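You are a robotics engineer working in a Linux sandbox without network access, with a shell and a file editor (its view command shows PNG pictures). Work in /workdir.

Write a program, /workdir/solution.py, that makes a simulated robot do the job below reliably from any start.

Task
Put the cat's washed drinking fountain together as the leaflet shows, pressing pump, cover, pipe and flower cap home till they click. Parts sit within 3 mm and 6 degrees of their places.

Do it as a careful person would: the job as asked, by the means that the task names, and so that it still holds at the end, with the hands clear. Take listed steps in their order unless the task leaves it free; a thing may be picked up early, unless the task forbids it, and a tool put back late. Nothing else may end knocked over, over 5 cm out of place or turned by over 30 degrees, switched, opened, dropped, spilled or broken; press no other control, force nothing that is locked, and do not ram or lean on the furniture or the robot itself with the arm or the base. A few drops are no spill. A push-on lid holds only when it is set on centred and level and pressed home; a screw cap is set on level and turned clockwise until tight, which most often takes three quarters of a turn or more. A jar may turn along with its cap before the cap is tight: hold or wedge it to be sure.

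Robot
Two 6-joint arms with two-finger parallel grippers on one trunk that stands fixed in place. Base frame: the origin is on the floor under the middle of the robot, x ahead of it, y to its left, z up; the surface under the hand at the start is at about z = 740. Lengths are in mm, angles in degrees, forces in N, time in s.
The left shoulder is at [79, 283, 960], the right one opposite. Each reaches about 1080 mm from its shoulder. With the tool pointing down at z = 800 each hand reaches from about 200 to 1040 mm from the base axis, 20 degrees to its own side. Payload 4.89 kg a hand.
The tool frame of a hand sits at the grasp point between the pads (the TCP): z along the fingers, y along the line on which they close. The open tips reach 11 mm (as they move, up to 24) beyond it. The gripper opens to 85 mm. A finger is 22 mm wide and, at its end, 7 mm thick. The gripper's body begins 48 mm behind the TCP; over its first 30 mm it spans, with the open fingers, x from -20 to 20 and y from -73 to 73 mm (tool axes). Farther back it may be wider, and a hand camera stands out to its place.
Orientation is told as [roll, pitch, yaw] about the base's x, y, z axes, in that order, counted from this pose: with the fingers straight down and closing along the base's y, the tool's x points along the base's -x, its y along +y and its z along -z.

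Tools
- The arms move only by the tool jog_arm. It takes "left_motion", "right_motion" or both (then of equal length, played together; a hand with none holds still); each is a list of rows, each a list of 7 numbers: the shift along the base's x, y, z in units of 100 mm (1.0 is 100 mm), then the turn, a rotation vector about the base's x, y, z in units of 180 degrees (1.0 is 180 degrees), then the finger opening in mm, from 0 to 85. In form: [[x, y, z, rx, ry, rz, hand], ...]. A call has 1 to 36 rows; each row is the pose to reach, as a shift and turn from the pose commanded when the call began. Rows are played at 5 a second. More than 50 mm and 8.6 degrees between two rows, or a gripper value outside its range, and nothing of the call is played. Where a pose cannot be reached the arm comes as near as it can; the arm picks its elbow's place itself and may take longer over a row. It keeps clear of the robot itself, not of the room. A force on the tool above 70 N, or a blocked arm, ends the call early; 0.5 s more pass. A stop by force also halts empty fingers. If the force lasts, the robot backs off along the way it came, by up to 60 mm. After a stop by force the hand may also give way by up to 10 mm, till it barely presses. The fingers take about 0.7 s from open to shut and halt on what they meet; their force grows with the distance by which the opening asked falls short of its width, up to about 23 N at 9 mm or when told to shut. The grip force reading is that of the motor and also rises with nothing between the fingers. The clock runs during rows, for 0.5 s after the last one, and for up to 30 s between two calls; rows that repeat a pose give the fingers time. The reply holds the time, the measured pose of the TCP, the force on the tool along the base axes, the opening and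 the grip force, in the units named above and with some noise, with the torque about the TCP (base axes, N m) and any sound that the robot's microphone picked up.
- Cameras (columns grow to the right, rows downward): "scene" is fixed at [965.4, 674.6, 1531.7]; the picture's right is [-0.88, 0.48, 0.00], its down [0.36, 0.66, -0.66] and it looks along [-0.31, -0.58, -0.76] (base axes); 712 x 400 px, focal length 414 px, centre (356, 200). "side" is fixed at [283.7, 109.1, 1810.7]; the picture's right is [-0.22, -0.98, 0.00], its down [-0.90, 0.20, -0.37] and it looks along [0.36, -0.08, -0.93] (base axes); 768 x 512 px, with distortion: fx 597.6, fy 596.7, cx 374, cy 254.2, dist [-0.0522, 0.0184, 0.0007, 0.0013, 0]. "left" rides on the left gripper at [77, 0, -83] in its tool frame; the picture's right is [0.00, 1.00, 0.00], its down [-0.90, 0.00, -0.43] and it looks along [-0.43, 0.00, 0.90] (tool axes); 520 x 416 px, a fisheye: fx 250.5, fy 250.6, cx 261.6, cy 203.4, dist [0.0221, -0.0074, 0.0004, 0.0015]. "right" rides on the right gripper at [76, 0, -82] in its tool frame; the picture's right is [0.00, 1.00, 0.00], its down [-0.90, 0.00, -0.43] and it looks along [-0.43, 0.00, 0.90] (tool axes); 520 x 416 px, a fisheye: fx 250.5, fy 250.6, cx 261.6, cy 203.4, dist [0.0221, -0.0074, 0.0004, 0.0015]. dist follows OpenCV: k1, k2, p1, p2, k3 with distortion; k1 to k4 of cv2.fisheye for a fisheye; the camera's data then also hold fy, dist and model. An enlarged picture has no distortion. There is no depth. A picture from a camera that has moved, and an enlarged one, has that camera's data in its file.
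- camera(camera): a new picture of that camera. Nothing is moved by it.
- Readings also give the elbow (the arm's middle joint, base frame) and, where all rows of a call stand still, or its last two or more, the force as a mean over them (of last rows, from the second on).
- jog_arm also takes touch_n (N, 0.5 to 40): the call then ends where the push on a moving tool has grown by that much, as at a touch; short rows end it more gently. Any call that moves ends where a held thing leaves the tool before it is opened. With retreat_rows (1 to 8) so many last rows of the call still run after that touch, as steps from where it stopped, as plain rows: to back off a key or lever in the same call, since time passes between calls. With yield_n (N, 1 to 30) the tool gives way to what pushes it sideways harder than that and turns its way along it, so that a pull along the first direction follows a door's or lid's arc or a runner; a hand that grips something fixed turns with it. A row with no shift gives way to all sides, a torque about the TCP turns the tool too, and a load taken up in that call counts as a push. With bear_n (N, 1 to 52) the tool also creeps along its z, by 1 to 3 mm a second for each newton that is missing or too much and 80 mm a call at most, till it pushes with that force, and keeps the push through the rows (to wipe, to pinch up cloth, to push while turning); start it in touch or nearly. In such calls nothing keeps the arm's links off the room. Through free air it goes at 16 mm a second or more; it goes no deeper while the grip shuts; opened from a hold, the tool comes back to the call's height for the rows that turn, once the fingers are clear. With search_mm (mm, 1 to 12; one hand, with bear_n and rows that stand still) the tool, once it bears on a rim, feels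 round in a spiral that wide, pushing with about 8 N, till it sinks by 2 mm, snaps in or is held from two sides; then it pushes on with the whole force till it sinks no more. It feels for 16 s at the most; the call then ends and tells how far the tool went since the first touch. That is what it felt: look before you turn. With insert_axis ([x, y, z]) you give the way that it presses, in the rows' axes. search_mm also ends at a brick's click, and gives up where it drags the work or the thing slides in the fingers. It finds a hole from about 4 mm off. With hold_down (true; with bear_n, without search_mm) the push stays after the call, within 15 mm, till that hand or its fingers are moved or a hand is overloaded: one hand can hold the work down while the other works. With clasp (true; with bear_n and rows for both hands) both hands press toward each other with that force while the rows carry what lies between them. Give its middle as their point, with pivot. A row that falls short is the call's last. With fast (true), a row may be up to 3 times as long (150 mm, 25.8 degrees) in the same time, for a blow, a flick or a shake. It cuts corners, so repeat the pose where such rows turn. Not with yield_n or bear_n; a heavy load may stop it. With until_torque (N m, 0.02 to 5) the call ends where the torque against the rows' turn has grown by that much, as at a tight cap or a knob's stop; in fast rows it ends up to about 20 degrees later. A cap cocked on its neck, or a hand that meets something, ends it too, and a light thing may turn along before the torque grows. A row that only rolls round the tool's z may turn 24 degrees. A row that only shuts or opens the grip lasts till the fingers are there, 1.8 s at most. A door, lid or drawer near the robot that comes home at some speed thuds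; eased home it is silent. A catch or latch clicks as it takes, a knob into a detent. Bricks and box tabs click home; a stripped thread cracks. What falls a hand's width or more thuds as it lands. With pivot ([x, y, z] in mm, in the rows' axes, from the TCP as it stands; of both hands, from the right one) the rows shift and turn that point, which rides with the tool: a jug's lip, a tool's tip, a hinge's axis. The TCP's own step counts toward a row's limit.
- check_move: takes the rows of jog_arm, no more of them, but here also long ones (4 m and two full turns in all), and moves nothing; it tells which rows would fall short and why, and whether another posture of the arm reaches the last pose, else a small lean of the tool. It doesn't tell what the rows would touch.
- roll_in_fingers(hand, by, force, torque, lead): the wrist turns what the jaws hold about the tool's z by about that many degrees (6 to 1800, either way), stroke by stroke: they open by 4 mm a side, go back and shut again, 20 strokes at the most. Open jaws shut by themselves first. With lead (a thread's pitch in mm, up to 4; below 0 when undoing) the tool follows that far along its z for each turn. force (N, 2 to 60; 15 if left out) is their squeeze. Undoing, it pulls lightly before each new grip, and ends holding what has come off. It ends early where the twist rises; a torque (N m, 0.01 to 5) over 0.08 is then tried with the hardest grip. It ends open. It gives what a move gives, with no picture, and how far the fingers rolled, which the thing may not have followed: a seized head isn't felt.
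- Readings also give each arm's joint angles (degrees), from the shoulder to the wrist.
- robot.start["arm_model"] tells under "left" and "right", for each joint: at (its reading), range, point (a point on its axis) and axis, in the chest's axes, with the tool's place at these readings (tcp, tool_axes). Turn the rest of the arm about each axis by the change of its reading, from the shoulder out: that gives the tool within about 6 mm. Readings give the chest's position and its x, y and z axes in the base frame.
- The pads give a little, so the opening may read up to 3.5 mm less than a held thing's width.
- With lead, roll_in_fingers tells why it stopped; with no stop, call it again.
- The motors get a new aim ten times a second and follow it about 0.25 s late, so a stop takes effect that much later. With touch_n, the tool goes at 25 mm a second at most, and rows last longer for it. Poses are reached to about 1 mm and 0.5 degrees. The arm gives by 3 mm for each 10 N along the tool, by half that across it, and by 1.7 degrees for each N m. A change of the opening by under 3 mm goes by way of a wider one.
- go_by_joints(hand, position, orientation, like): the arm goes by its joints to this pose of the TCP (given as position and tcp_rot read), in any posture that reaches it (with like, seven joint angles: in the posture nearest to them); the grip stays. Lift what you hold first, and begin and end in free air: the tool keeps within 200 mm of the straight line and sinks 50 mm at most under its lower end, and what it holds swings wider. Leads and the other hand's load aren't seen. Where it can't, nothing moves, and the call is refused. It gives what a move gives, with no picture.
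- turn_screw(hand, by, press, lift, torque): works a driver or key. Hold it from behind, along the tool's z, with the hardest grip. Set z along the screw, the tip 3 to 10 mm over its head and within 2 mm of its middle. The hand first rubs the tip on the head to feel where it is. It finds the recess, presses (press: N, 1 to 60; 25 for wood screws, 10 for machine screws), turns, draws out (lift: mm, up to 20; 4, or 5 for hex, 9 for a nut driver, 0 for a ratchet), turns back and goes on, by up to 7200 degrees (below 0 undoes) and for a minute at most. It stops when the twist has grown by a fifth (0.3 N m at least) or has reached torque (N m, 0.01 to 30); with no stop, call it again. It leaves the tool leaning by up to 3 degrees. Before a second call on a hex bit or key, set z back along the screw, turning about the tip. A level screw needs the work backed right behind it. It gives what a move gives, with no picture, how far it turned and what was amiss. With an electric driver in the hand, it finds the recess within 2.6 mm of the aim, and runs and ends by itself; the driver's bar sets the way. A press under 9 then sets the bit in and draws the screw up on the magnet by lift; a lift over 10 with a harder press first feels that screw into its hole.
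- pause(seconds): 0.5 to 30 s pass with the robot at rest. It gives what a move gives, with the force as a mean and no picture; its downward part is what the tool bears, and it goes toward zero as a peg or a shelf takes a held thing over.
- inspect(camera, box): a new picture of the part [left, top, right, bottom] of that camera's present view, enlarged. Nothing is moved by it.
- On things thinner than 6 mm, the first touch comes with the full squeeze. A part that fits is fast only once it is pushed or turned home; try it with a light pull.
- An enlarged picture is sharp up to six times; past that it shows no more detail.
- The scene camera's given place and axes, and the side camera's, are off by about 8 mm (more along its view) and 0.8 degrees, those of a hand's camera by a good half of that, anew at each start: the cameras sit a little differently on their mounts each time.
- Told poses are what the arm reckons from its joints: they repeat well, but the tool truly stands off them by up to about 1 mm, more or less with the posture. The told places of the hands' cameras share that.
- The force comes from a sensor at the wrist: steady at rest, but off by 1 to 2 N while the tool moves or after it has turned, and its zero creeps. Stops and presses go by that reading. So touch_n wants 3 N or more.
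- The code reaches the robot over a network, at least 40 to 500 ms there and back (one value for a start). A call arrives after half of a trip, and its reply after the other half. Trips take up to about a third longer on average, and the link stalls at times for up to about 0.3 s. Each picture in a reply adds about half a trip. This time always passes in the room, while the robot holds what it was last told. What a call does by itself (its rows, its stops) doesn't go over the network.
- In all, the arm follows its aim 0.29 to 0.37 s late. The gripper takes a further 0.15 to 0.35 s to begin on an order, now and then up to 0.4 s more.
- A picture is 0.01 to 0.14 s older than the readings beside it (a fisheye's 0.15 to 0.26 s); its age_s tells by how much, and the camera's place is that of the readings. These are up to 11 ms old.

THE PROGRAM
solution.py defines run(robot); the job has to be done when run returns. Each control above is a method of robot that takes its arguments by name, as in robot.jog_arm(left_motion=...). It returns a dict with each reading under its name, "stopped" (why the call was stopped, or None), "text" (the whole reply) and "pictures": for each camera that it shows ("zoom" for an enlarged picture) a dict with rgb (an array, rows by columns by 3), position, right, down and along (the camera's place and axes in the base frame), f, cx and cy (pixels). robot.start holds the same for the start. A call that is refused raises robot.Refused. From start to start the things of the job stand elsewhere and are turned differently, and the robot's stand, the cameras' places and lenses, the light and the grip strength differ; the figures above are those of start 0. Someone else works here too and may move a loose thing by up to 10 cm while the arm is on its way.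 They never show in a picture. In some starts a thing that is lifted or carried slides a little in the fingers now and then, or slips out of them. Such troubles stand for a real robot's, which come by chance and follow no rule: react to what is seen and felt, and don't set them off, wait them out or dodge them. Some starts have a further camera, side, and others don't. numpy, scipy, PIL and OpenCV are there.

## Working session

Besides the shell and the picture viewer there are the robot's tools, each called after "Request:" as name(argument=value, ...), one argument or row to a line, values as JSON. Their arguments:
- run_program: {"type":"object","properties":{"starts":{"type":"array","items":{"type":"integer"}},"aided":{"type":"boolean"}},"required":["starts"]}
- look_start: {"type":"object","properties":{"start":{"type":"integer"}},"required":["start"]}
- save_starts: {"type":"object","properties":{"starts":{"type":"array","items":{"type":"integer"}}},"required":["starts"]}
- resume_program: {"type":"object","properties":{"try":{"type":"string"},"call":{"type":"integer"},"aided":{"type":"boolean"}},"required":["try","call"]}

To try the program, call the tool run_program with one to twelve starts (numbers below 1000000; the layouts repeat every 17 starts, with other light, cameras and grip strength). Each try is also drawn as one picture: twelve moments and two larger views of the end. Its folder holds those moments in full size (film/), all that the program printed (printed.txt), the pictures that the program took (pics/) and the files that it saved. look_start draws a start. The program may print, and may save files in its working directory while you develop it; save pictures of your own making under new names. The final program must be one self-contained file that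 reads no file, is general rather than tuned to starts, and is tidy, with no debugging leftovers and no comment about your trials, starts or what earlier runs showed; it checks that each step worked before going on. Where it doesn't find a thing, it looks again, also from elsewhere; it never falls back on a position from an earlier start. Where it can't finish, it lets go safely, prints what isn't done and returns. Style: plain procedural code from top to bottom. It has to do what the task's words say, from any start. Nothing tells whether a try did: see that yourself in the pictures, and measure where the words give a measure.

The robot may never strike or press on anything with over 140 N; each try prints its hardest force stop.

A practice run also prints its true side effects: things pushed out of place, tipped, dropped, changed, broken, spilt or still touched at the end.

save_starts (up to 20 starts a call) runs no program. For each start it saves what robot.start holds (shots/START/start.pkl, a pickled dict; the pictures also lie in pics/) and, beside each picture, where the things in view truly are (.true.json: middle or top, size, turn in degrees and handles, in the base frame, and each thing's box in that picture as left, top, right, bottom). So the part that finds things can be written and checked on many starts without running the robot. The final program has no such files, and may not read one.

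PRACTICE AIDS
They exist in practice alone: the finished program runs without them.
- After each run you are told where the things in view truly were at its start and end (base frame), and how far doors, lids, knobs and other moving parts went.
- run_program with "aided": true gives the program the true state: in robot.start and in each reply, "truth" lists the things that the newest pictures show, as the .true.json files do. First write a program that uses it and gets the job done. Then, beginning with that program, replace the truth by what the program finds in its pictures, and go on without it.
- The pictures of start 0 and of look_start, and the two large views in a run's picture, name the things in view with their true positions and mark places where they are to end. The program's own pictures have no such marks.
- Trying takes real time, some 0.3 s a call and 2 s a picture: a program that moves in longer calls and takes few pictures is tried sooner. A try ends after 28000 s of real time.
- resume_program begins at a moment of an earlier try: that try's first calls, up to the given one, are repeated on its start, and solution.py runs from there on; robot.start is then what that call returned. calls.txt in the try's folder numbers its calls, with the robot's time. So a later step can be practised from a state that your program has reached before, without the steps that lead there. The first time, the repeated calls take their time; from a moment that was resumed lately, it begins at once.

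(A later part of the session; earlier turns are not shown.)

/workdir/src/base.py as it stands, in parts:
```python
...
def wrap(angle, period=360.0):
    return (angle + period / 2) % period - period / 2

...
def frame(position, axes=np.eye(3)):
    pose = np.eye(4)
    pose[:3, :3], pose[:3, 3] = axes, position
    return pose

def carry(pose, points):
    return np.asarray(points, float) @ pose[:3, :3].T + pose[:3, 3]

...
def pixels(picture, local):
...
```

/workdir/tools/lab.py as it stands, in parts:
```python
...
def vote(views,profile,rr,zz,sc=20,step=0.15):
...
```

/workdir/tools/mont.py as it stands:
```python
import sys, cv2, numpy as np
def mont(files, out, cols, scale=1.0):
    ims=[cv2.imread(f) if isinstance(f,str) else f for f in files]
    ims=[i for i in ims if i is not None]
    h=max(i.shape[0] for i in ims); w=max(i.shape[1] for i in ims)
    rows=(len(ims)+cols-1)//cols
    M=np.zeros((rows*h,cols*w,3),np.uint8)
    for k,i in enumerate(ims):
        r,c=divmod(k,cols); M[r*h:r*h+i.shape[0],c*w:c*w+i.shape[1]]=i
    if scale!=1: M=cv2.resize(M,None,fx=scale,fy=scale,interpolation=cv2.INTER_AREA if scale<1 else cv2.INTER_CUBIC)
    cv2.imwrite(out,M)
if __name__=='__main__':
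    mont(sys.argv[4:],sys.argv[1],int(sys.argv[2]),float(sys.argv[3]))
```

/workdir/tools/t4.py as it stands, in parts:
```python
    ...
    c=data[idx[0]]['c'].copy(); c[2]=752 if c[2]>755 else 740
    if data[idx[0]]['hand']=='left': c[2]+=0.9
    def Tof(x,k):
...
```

View /workdir/v/a.png

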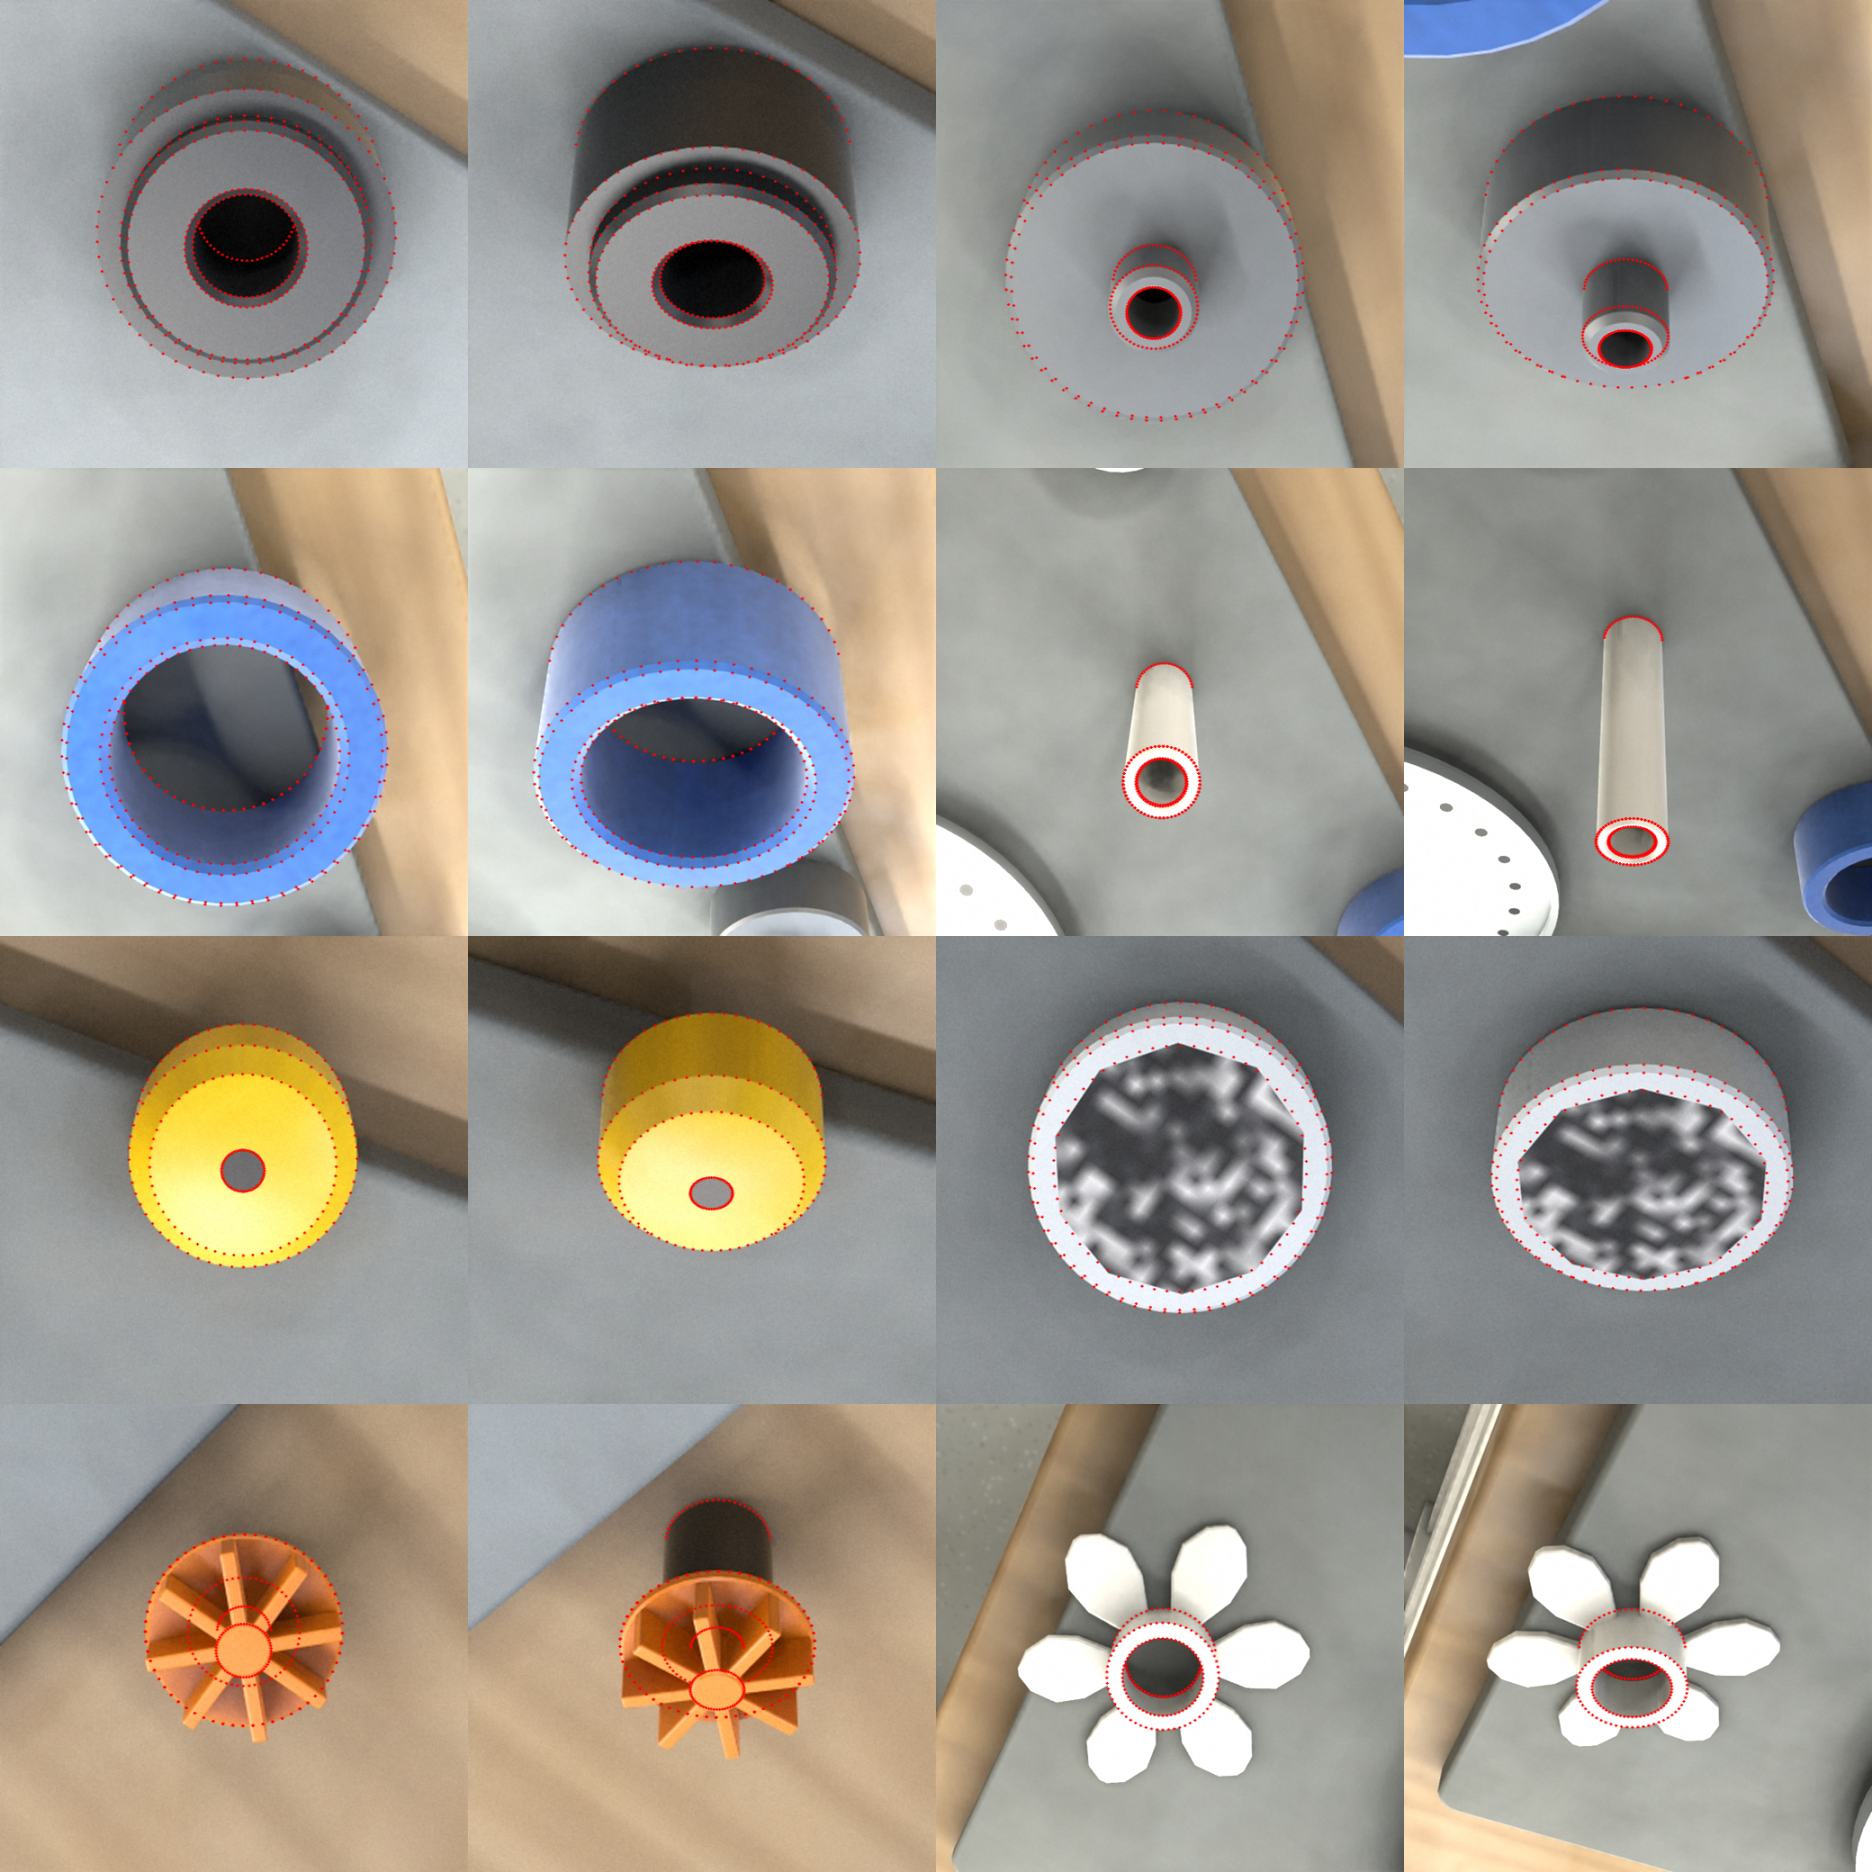

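View /workdir/v/b.png

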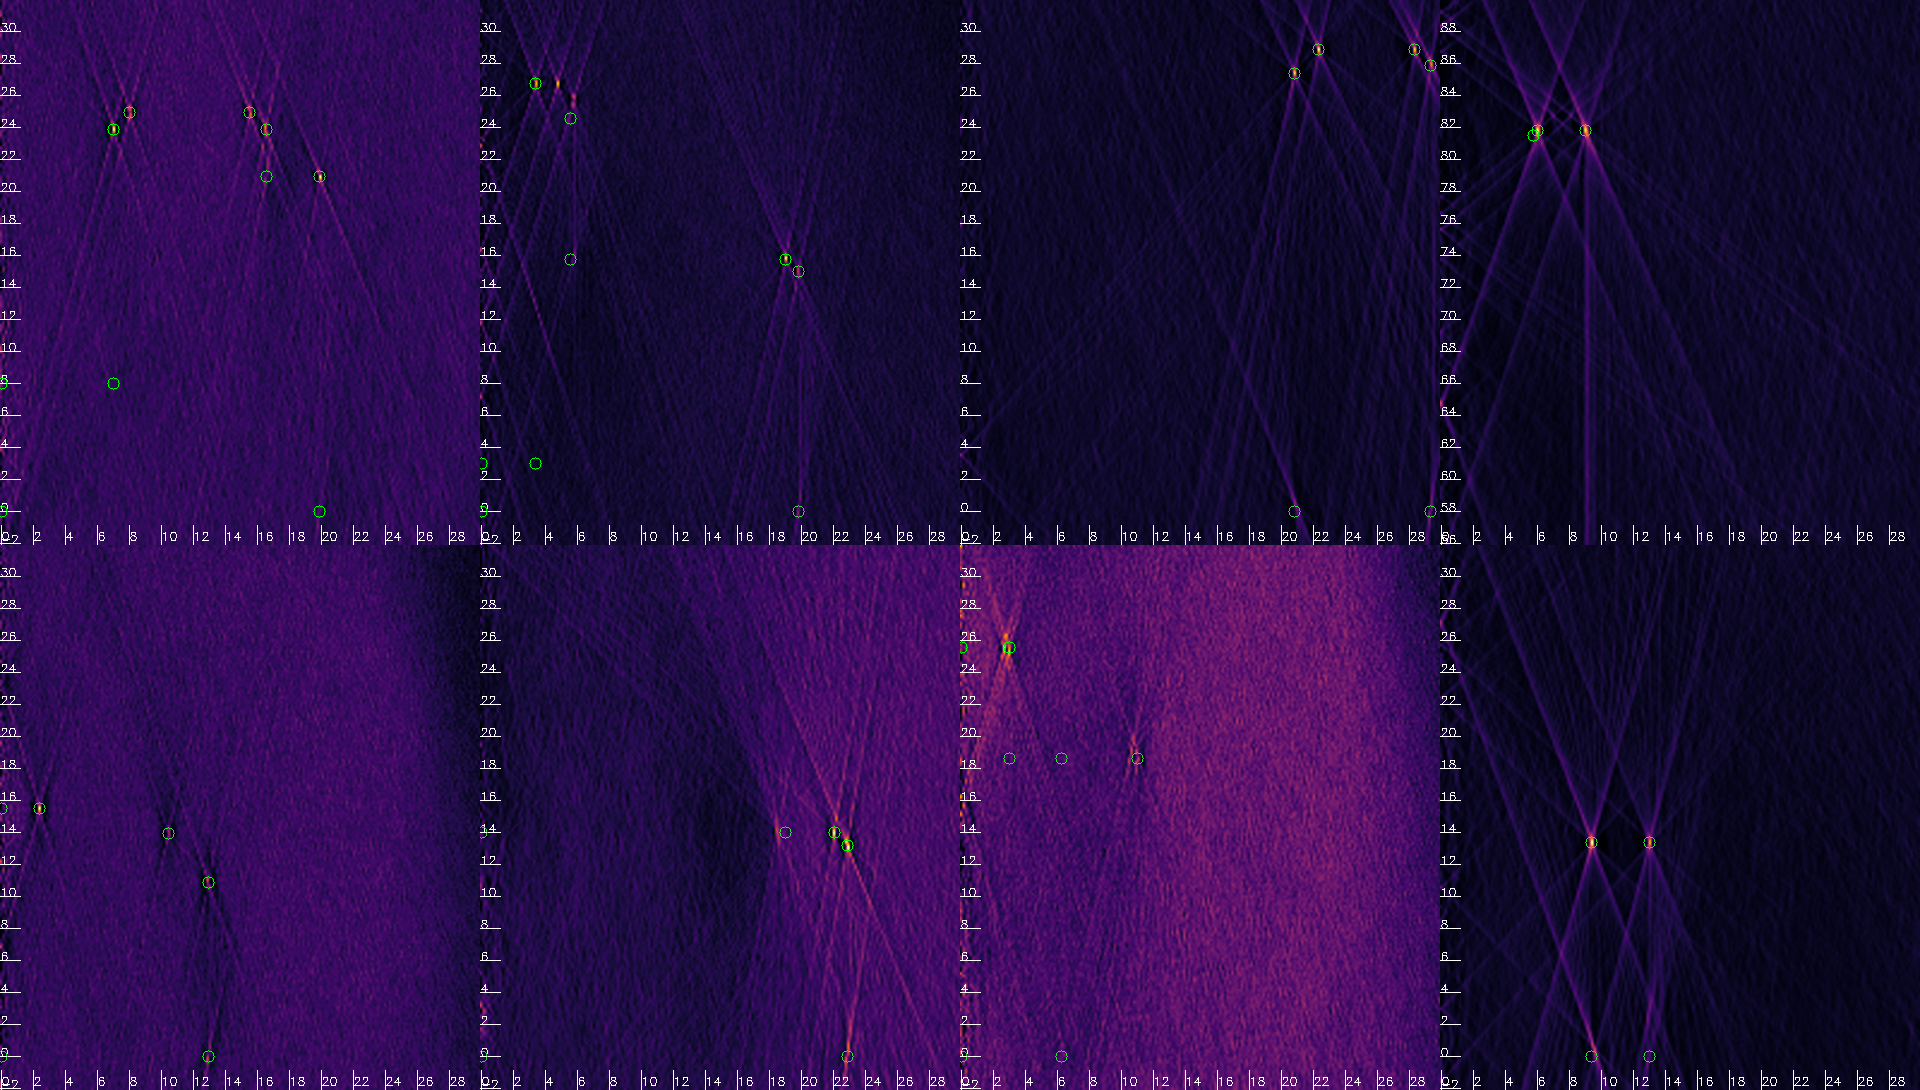

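```bash
cd /workdir; python3 tools/t4.py tray lid collar; cat > tools/t5.py <<'E'
from lab import *
def rect(pic,T,z,R,s):
    g=np.arange(-R,R,s)+s/2; x,y=np.meshgrid(g,-g); uv=(pixels(pic,carry(T,np.stack([x,y,0*x+z],-1)))-0.5).astype(np.float32)
    return cv2.remap(pic['rgb'][:,:,::-1].copy(),uv[...,0],uv[...,1],cv2.INTER_LINEAR)
out=[]
for name,R,zs in (('ring',40,np.arange(0,8,.25)),('collar',42,np.arange(0,8,.25)),('tray',65,np.arange(0,8,.25)),('lid',75,np.arange(2,12,.25)),('impeller',12,np.arange(22,28,.25))):
    V=pickle.load(open(f'v/views_{name}.pkl','rb'))[:4]; best=[]
    for z in zs:
        E=[cv2.cvtColor(rect(p,T,z,R,R/240),cv2.COLOR_BGR2GRAY).astype(np.float32) for p,T in V]
        E=[np.hypot(cv2.Sobel(e,cv2.CV_32F,1,0),cv2.Sobel(e,cv2.CV_32F,0,1)) for e in E]
        best.append(np.mean(np.prod(E,0)**.5))
    z=zs[np.argmax(best)]; print(name,z,np.round(best/np.max(best),2))
    im=np.mean([rect(p,T,z,R,R/240) for p,T in V],0).astype(np.uint8); out.append(im)
    g=cv2.cvtColor(im,cv2.COLOR_BGR2GRAY)
    if name in('ring','collar'):
        im0=rect(*V[0],z,R,R/240).astype(float)
        m=(im0.min(2)>205) if name=='ring' else (im0[...,1]-np.maximum(im0[...,0],im0[...,2])>25)
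        m=m.astype(np.uint8); cv2.circle(m,(240,240),int(17/R*240),0,-1)
        for c in cv2.findContours(m,cv2.RETR_EXTERNAL,cv2.CHAIN_APPROX_NONE)[0]:
            if cv2.contourArea(c)<3000: continue
            mm=cv2.moments(c); cx,cy=mm['m10']/mm['m00']-239.5,239.5-mm['m01']/mm['m00']; a=np.arctan2(cy,cx)
            p=(cv2.approxPolyDP(c,1.6,True)[:,0]-239.5)*[1,-1]*R/240; p=p@np.array([[np.cos(a),-np.sin(a)],[np.sin(a),np.cos(a)]])
            print(round(np.degrees(a),1),np.round(p,1).tolist())
    if name in('tray','lid'):
        n,l,st,ce=cv2.connectedComponentsWithStats((g<190).astype(np.uint8))
        P=np.array([(c-239.5)*[1,-1]*R/240 for c,s in zip(ce,st) if 20<s[4]<260 and abs(s[2]-s[3])<4]); ar=[s[4] for s in st if 20<s[4]<260]
        print(len(P),'dot r',np.sqrt(np.median(ar)/np.pi)*R/240)
        if name=='lid': print(np.round(np.hypot(*P.T),1),np.round(np.sort(np.degrees(np.arctan2(P[:,1],P[:,0]))),1))
        else:
            a=np.degrees(np.arctan2(P[:,1],P[:,0]))
            for a0 in (-135,-15,105,45,165,-75):
                Q=P[abs(wrap(a-a0))<30]
                if len(Q)>12: c=Q.mean(0); d=Q-c; print(a0,len(Q),np.hypot(*c),np.degrees(np.arctan2(c[1],c[0])),sorted([(round(float(np.hypot(*e)),1),int(wrap(np.degrees(np.arctan2(e[1],e[0]))-a0))) for e in d]))
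mont(out,'v/a.png',5,0.8)
E
python3 tools/t5.py
```

```text
tray [ 1.44 -0.23  0.2 ] [(9.66, 0.0), (79.03, 0.0), (79.03, 9.98), (75.78, 9.98), (75.78, 3.0), (13.38, 3.0), (13.38, 18.78), (9.66, 18.78), (9.66, 0.0)] 0.19752900063236048 0.18743164686532704
lid [ 0.43 -0.09 -0.13] [(9.58, 0.0), (85.92, 0.0), (85.92, 7.76), (82.5, 7.76), (82.5, 5.0), (13.95, 5.0), (13.95, 25.99), (9.58, 25.99), (9.58, 0.0)] 0.37581222487154875 0.1537607164219501
collar [ 0.5  -0.29  0.03] [(9.28, 0.0), (13.11, 0.0), (13.11, 14.28), (9.28, 14.28), (9.28, 0.0)] 0.9410930223063754 0.026518375711403547
ring 1.75 [0.31 0.36 0.42 0.5  0.63 0.8  0.96 1.   0.87 0.65 0.45 0.33 0.25 0.2
 0.18 0.16 0.14 0.13 0.12 0.12 0.11 0.1  0.1  0.1  0.1  0.09 0.1  0.09
 0.09 0.09 0.09 0.09]
-103.6 [[16.4, -4.9], [20.4, -7.5], [27.6, -8.3], [33.4, -5.0], [35.7, -1.2], [35.7, 0.8], [33.6, 4.6], [28.0, 8.1], [20.0, 7.5], [16.2, 5.6], [17.2, 0.8], [17.1, -2.1]]
-163.8 [[17.4, -6.0], [19.8, -7.4], [21.6, -7.9], [27.3, -8.4], [33.4, -4.9], [35.5, -1.2], [35.5, 0.7], [33.2, 4.9], [27.8, 8.2], [20.2, 7.6], [16.1, 5.5], [16.3, 5.1], [16.9, 5.4], [17.6, 4.2], [17.3, 1.8], [17.8, -0.4], [17.4, -3.2], [17.8, -4.0]]
-13.9 [[19.8, 21.0], [14.0, 16.8], [11.3, 12.8], [13.4, 10.8], [15.6, 7.2], [16.8, 4.1], [17.2, 0.7], [16.9, -3.5], [16.1, -6.2], [14.2, -9.8], [11.6, -12.7], [14.2, -16.8], [19.3, -20.9], [26.1, -21.3], [30.7, -18.8], [31.6, -17.0], [31.5, -12.4], [28.0, -6.5], [22.0, -3.7], [17.4, -3.2], [17.7, 0.3], [17.1, 2.8], [18.3, 3.3], [21.9, 3.4], [28.0, 6.3], [31.6, 12.2], [31.7, 16.7], [30.5, 18.8], [27.1, 20.7]]
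135.4 [[35.6, -0.6], [35.5, 1.4], [33.3, 4.8], [27.3, 8.3], [20.4, 7.6], [17.3, 5.9], [16.3, 4.9], [17.0, -1.2], [16.1, -5.3], [20.5, -7.6], [27.9, -8.0], [33.3, -4.7]]
75.5 [[35.7, 1.4], [33.4, 5.1], [27.6, 8.2], [19.7, 7.2], [16.2, 5.1], [17.0, 1.9], [17.1, -0.5], [16.2, -5.6], [20.3, -7.6], [28.0, -8.0], [33.5, -4.7], [35.7, -0.7]]
collar 1.75 [0.77 0.79 0.81 0.83 0.87 0.93 0.98 1.   0.99 0.94 0.88 0.84 0.8  0.76
 0.73 0.7  0.68 0.66 0.64 0.63 0.62 0.61 0.6  0.59 0.59 0.58 0.58 0.58
 0.58 0.58 0.57 0.57]
-42.2 [[22.2, 35.1], [15.8, 31.7], [14.8, 30.7], [11.3, 23.6], [10.7, 16.7], [6.7, 15.7], [10.3, 13.7], [13.4, 10.6], [14.2, 11.1], [14.8, 10.4], [15.5, 10.9], [15.1, 9.8], [16.2, 10.4], [16.6, 10.0], [16.3, 8.2], [17.1, 8.6], [17.6, 7.8], [18.4, 8.3], [18.1, 7.5], [18.7, 7.6], [18.7, 7.1], [17.9, 7.2], [17.5, 6.1], [18.4, 6.2], [18.0, 5.6], [18.7, 5.0], [18.2, 2.7], [18.7, 1.7], [19.5, 1.3], [19.0, 0.6], [19.3, -0.8], [18.5, -0.8], [19.1, -1.4], [18.1, -1.6], [18.5, -1.3], [17.9, -0.9], [18.2, -2.0], [17.5, -2.0], [17.6, -2.6], [18.5, -2.5], [18.6, -2.9], [17.8, -3.1], [18.0, -3.6], [16.2, -5.5], [13.9, -10.2], [9.8, -14.1], [10.0, -22.4], [13.7, -30.7], [20.2, -34.7], [23.9, -34.9], [30.8, -28.9], [30.9, -20.7], [26.0, -13.7], [19.4, -9.3], [19.0, -8.6], [22.8, -4.7], [24.3, -1.4], [24.8, 0.6], [25.0, 3.9], [24.6, 6.1], [22.2, 11.3], [27.4, 15.0], [31.7, 20.9], [32.1, 27.3], [25.0, 35.1]]
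134.5 [[28.9, -5.9], [31.8, -1.0], [31.7, 1.9], [29.3, 5.7], [28.4, 6.5], [21.9, 10.0], [14.3, 9.2], [16.4, 4.3], [17.0, -0.8], [16.5, -4.1], [14.2, -9.4], [22.6, -9.8]]
tray 3.25 [0.29 0.3  0.31 0.33 0.35 0.39 0.44 0.52 0.62 0.74 0.85 0.95 1.   1.
 0.95 0.85 0.74 0.62 0.52 0.44 0.39 0.35 0.34 0.33 0.32 0.32 0.32 0.33
 0.33 0.34 0.35 0.35]
57 dot r 1.768803454546366
lid 8.25 [0.14 0.15 0.15 0.16 0.17 0.18 0.19 0.2  0.2  0.2  0.21 0.21 0.22 0.23
 0.24 0.26 0.29 0.33 0.39 0.48 0.58 0.7  0.82 0.92 0.98 1.   0.97 0.9
 0.79 0.68 0.57 0.47 0.39 0.34 0.3  0.29 0.28 0.29 0.32 0.36]
24 dot r 2.3980649943626684
[67.6 67.5 67.6 67.5 67.7 67.5 67.7 67.4 67.8 67.5 67.8 67.4 67.8 67.5
 67.8 67.5 67.8 67.6 67.8 67.6 67.8 67.7 67.7 67.7] [-1.650e+02 -1.500e+02 -1.349e+02 -1.199e+02 -1.049e+02 -9.000e+01
 -7.490e+01 -6.000e+01 -4.500e+01 -3.000e+01 -1.510e+01 -1.000e-01
  1.490e+01  2.980e+01  4.480e+01  5.980e+01  7.480e+01  8.980e+01
  1.049e+02  1.199e+02  1.349e+02  1.499e+02  1.650e+02  1.800e+02]
impeller 25.5 [0.46 0.45 0.45 0.46 0.47 0.48 0.47 0.48 0.51 0.53 0.57 0.64 0.79 0.94
 1.   0.98 0.79 0.62 0.51 0.45 0.42 0.42 0.42 0.41]
```

View /workdir/v/a.png

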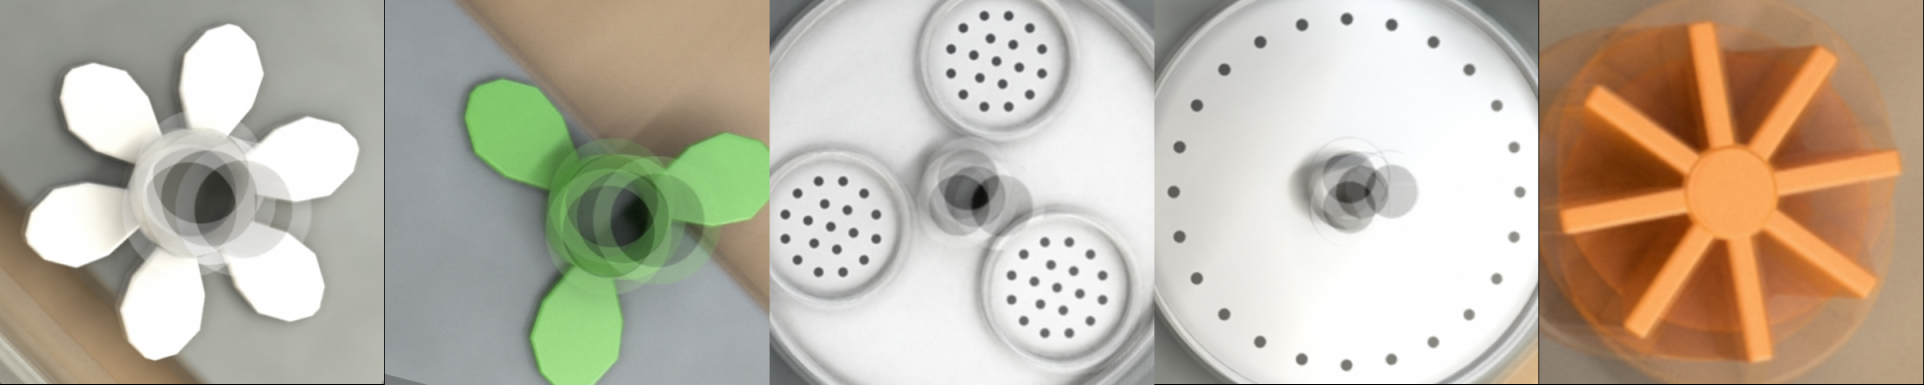

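View /workdir/v/b.png

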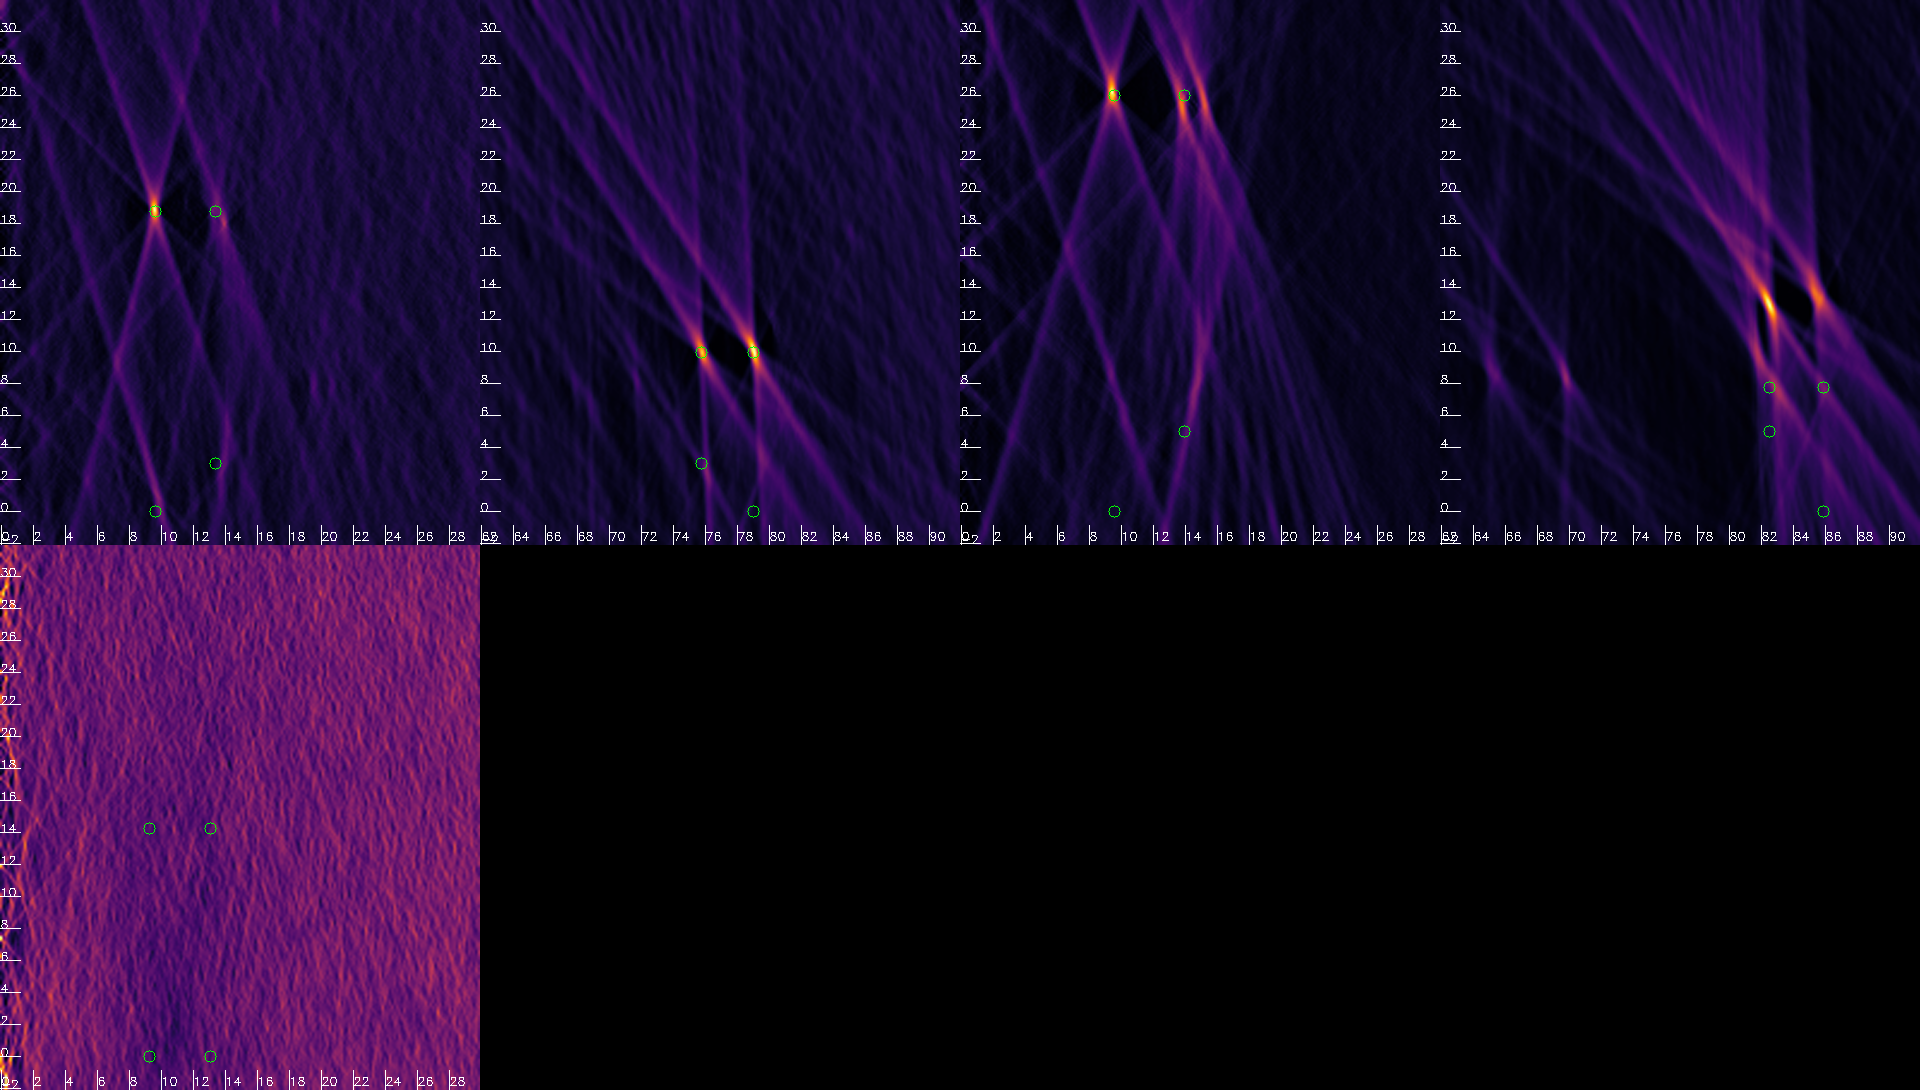

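```bash
cd /workdir; sed -i "s/    if data\[idx\[0\]\]\['hand'\]=='left': c\[2\]+=0.9/&\n    if name=='collar': c[:2]+=[6.6,-5]/" tools/t4.py
sed -i "s/^'lid':.*/'lid':([15,16,17,18,19],26,lambda R,z1,ri,zf,rh,c,H,rb:[(rb,0),(79.5,0),(79.5,5),(R,5),(R,z1),(ri,z1),(ri,zf),(rh,zf),(rh,H-c),(rh-c,H),(rb,H),(rb,0)],[85.5,13,82.5,8.2,15.1,1.2,26,9.5],[3,4,5,7,8,9,10]),/" tools/t4.py
sed -i "s/^'tray':.*/'tray':([45,46,47,48,49],19,lambda R,z1,ri,zf,rh,c,H,rb:[(rb,0),(R,0),(R,z1),(ri,z1),(ri,zf),(rh,zf),(rh,H-c),(rh-c,H),(rb,H),(rb,0)],[79,10,75.8,3,14,1,19,9.6],[1,2,3,5,6,7,8]),/" tools/t4.py
python3 tools/t4.py tray lid collar; cp v/a.png v/c.png; sed -i 's/for a0 in (-135,-15,105,45,165,-75)/for a0 in (75,-165,-45)/; s/if name==.lid.: print.*/if name=="lid": pass/; s/print(name,z,np.*/print(name,z)/; s/if name in(.ring.,.collar.):/if name=="collar":/' tools/t5.py
cat >> tools/t5.py <<'E'
V=pickle.load(open('v/views_tray.pkl','rb'))[:4]
VV=[(p,T@frame([47*np.cos(a),47*np.sin(a),0])) for p,T in V for a in np.radians([75,195,-45])]
mont(['v/c.png',vote(VV,[],(14,34),(-2,16),25)],'v/b.png',2,0.7)
E
python3 tools/t5.py
```

```text
tray [ 1.44 -0.23  0.11] [(9.66, 0.0), (79.04, 0.0), (79.04, 10.07), (75.78, 10.07), (75.78, 2.89), (13.94, 2.89), (13.94, 18.21), (13.23, 18.92), (9.66, 18.92), (9.66, 0.0)] 0.23637472924281805 0.179801237864834
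lid [ 0.63 -0.12  0.01] [(9.58, 0.0), (79.5, 0.0), (79.5, 5.0), (85.7, 5.0), (85.7, 12.75), (82.51, 12.75), (82.51, 7.94), (14.94, 7.94), (14.94, 24.74), (13.97, 25.71), (9.58, 25.71), (9.58, 0.0)] 0.30800011770064106 0.1807167823195899
collar [ 0.21 -0.22 -0.03] [(9.46, 0.0), (12.95, 0.0), (12.95, 13.75), (9.46, 13.75), (9.46, 0.0)] 0.068222660219512 0.13306522112027613
ring 1.75
collar 2.0
-103.7 [[15.9, -6.5], [21.4, -9.1], [30.1, -9.9], [37.0, -5.9], [39.8, -1.0], [39.5, 1.8], [37.0, 5.9], [30.3, 9.8], [28.6, 9.9], [21.0, 9.0], [16.0, 6.3], [16.7, 4.2], [17.2, -0.6]]
16.4 [[37.0, 5.6], [29.4, 9.8], [21.4, 9.1], [16.3, 6.6], [15.9, 6.0], [16.6, 4.1], [17.2, -0.2], [16.5, -5.0], [14.5, -9.3], [10.8, -13.3], [14.2, -10.5], [16.6, -6.6], [22.4, -9.1], [29.7, -9.7], [36.9, -5.7], [39.1, -2.1], [39.6, -0.3], [39.5, 1.2]]
136.7 [[39.7, -1.2], [39.7, 1.4], [37.3, 5.4], [30.0, 9.9], [21.9, 9.2], [15.8, 6.1], [16.6, 3.7], [17.0, 0.5], [16.6, -3.5], [15.8, -5.9], [21.8, -9.2], [30.3, -9.8], [36.7, -6.2]]
tray 3.25
57 dot r 1.768803454546366
75 19 45.80270992768502 75.00353209391251 [(0.0, 83), (7.9, 29), (8.0, -149), (8.0, -90), (8.0, -30), (8.0, 89), (8.0, 149), (15.9, -150), (15.9, -119), (15.9, -89), (15.9, -60), (15.9, -30), (15.9, 29), (15.9, 59), (15.9, 150), (15.9, 179), (16.0, 0), (16.0, 90), (16.0, 119)]
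-165 19 45.81207900713578 -165.11722075037775 [(0.0, 52), (7.9, 90), (7.9, 149), (8.0, -149), (8.0, -89), (8.0, -30), (8.0, 29), (15.9, -119), (15.9, -90), (15.9, -29), (15.9, 60), (15.9, 89), (15.9, 149), (15.9, 179), (16.0, -150), (16.0, -60), (16.0, 0), (16.0, 29), (16.0, 120)]
-45 19 45.79382963565914 -45.035829274126485 [(0.0, -80), (7.9, 90), (8.0, -150), (8.0, -90), (8.0, -30), (8.0, 30), (8.0, 149), (15.9, -90), (15.9, -60), (15.9, 90), (15.9, 119), (15.9, 179), (16.0, -150), (16.0, -120), (16.0, -29), (16.0, 0), (16.0, 29), (16.0, 59), (16.0, 150)]
lid 8.0
24 dot r 2.391574955414316
impeller 25.5
```

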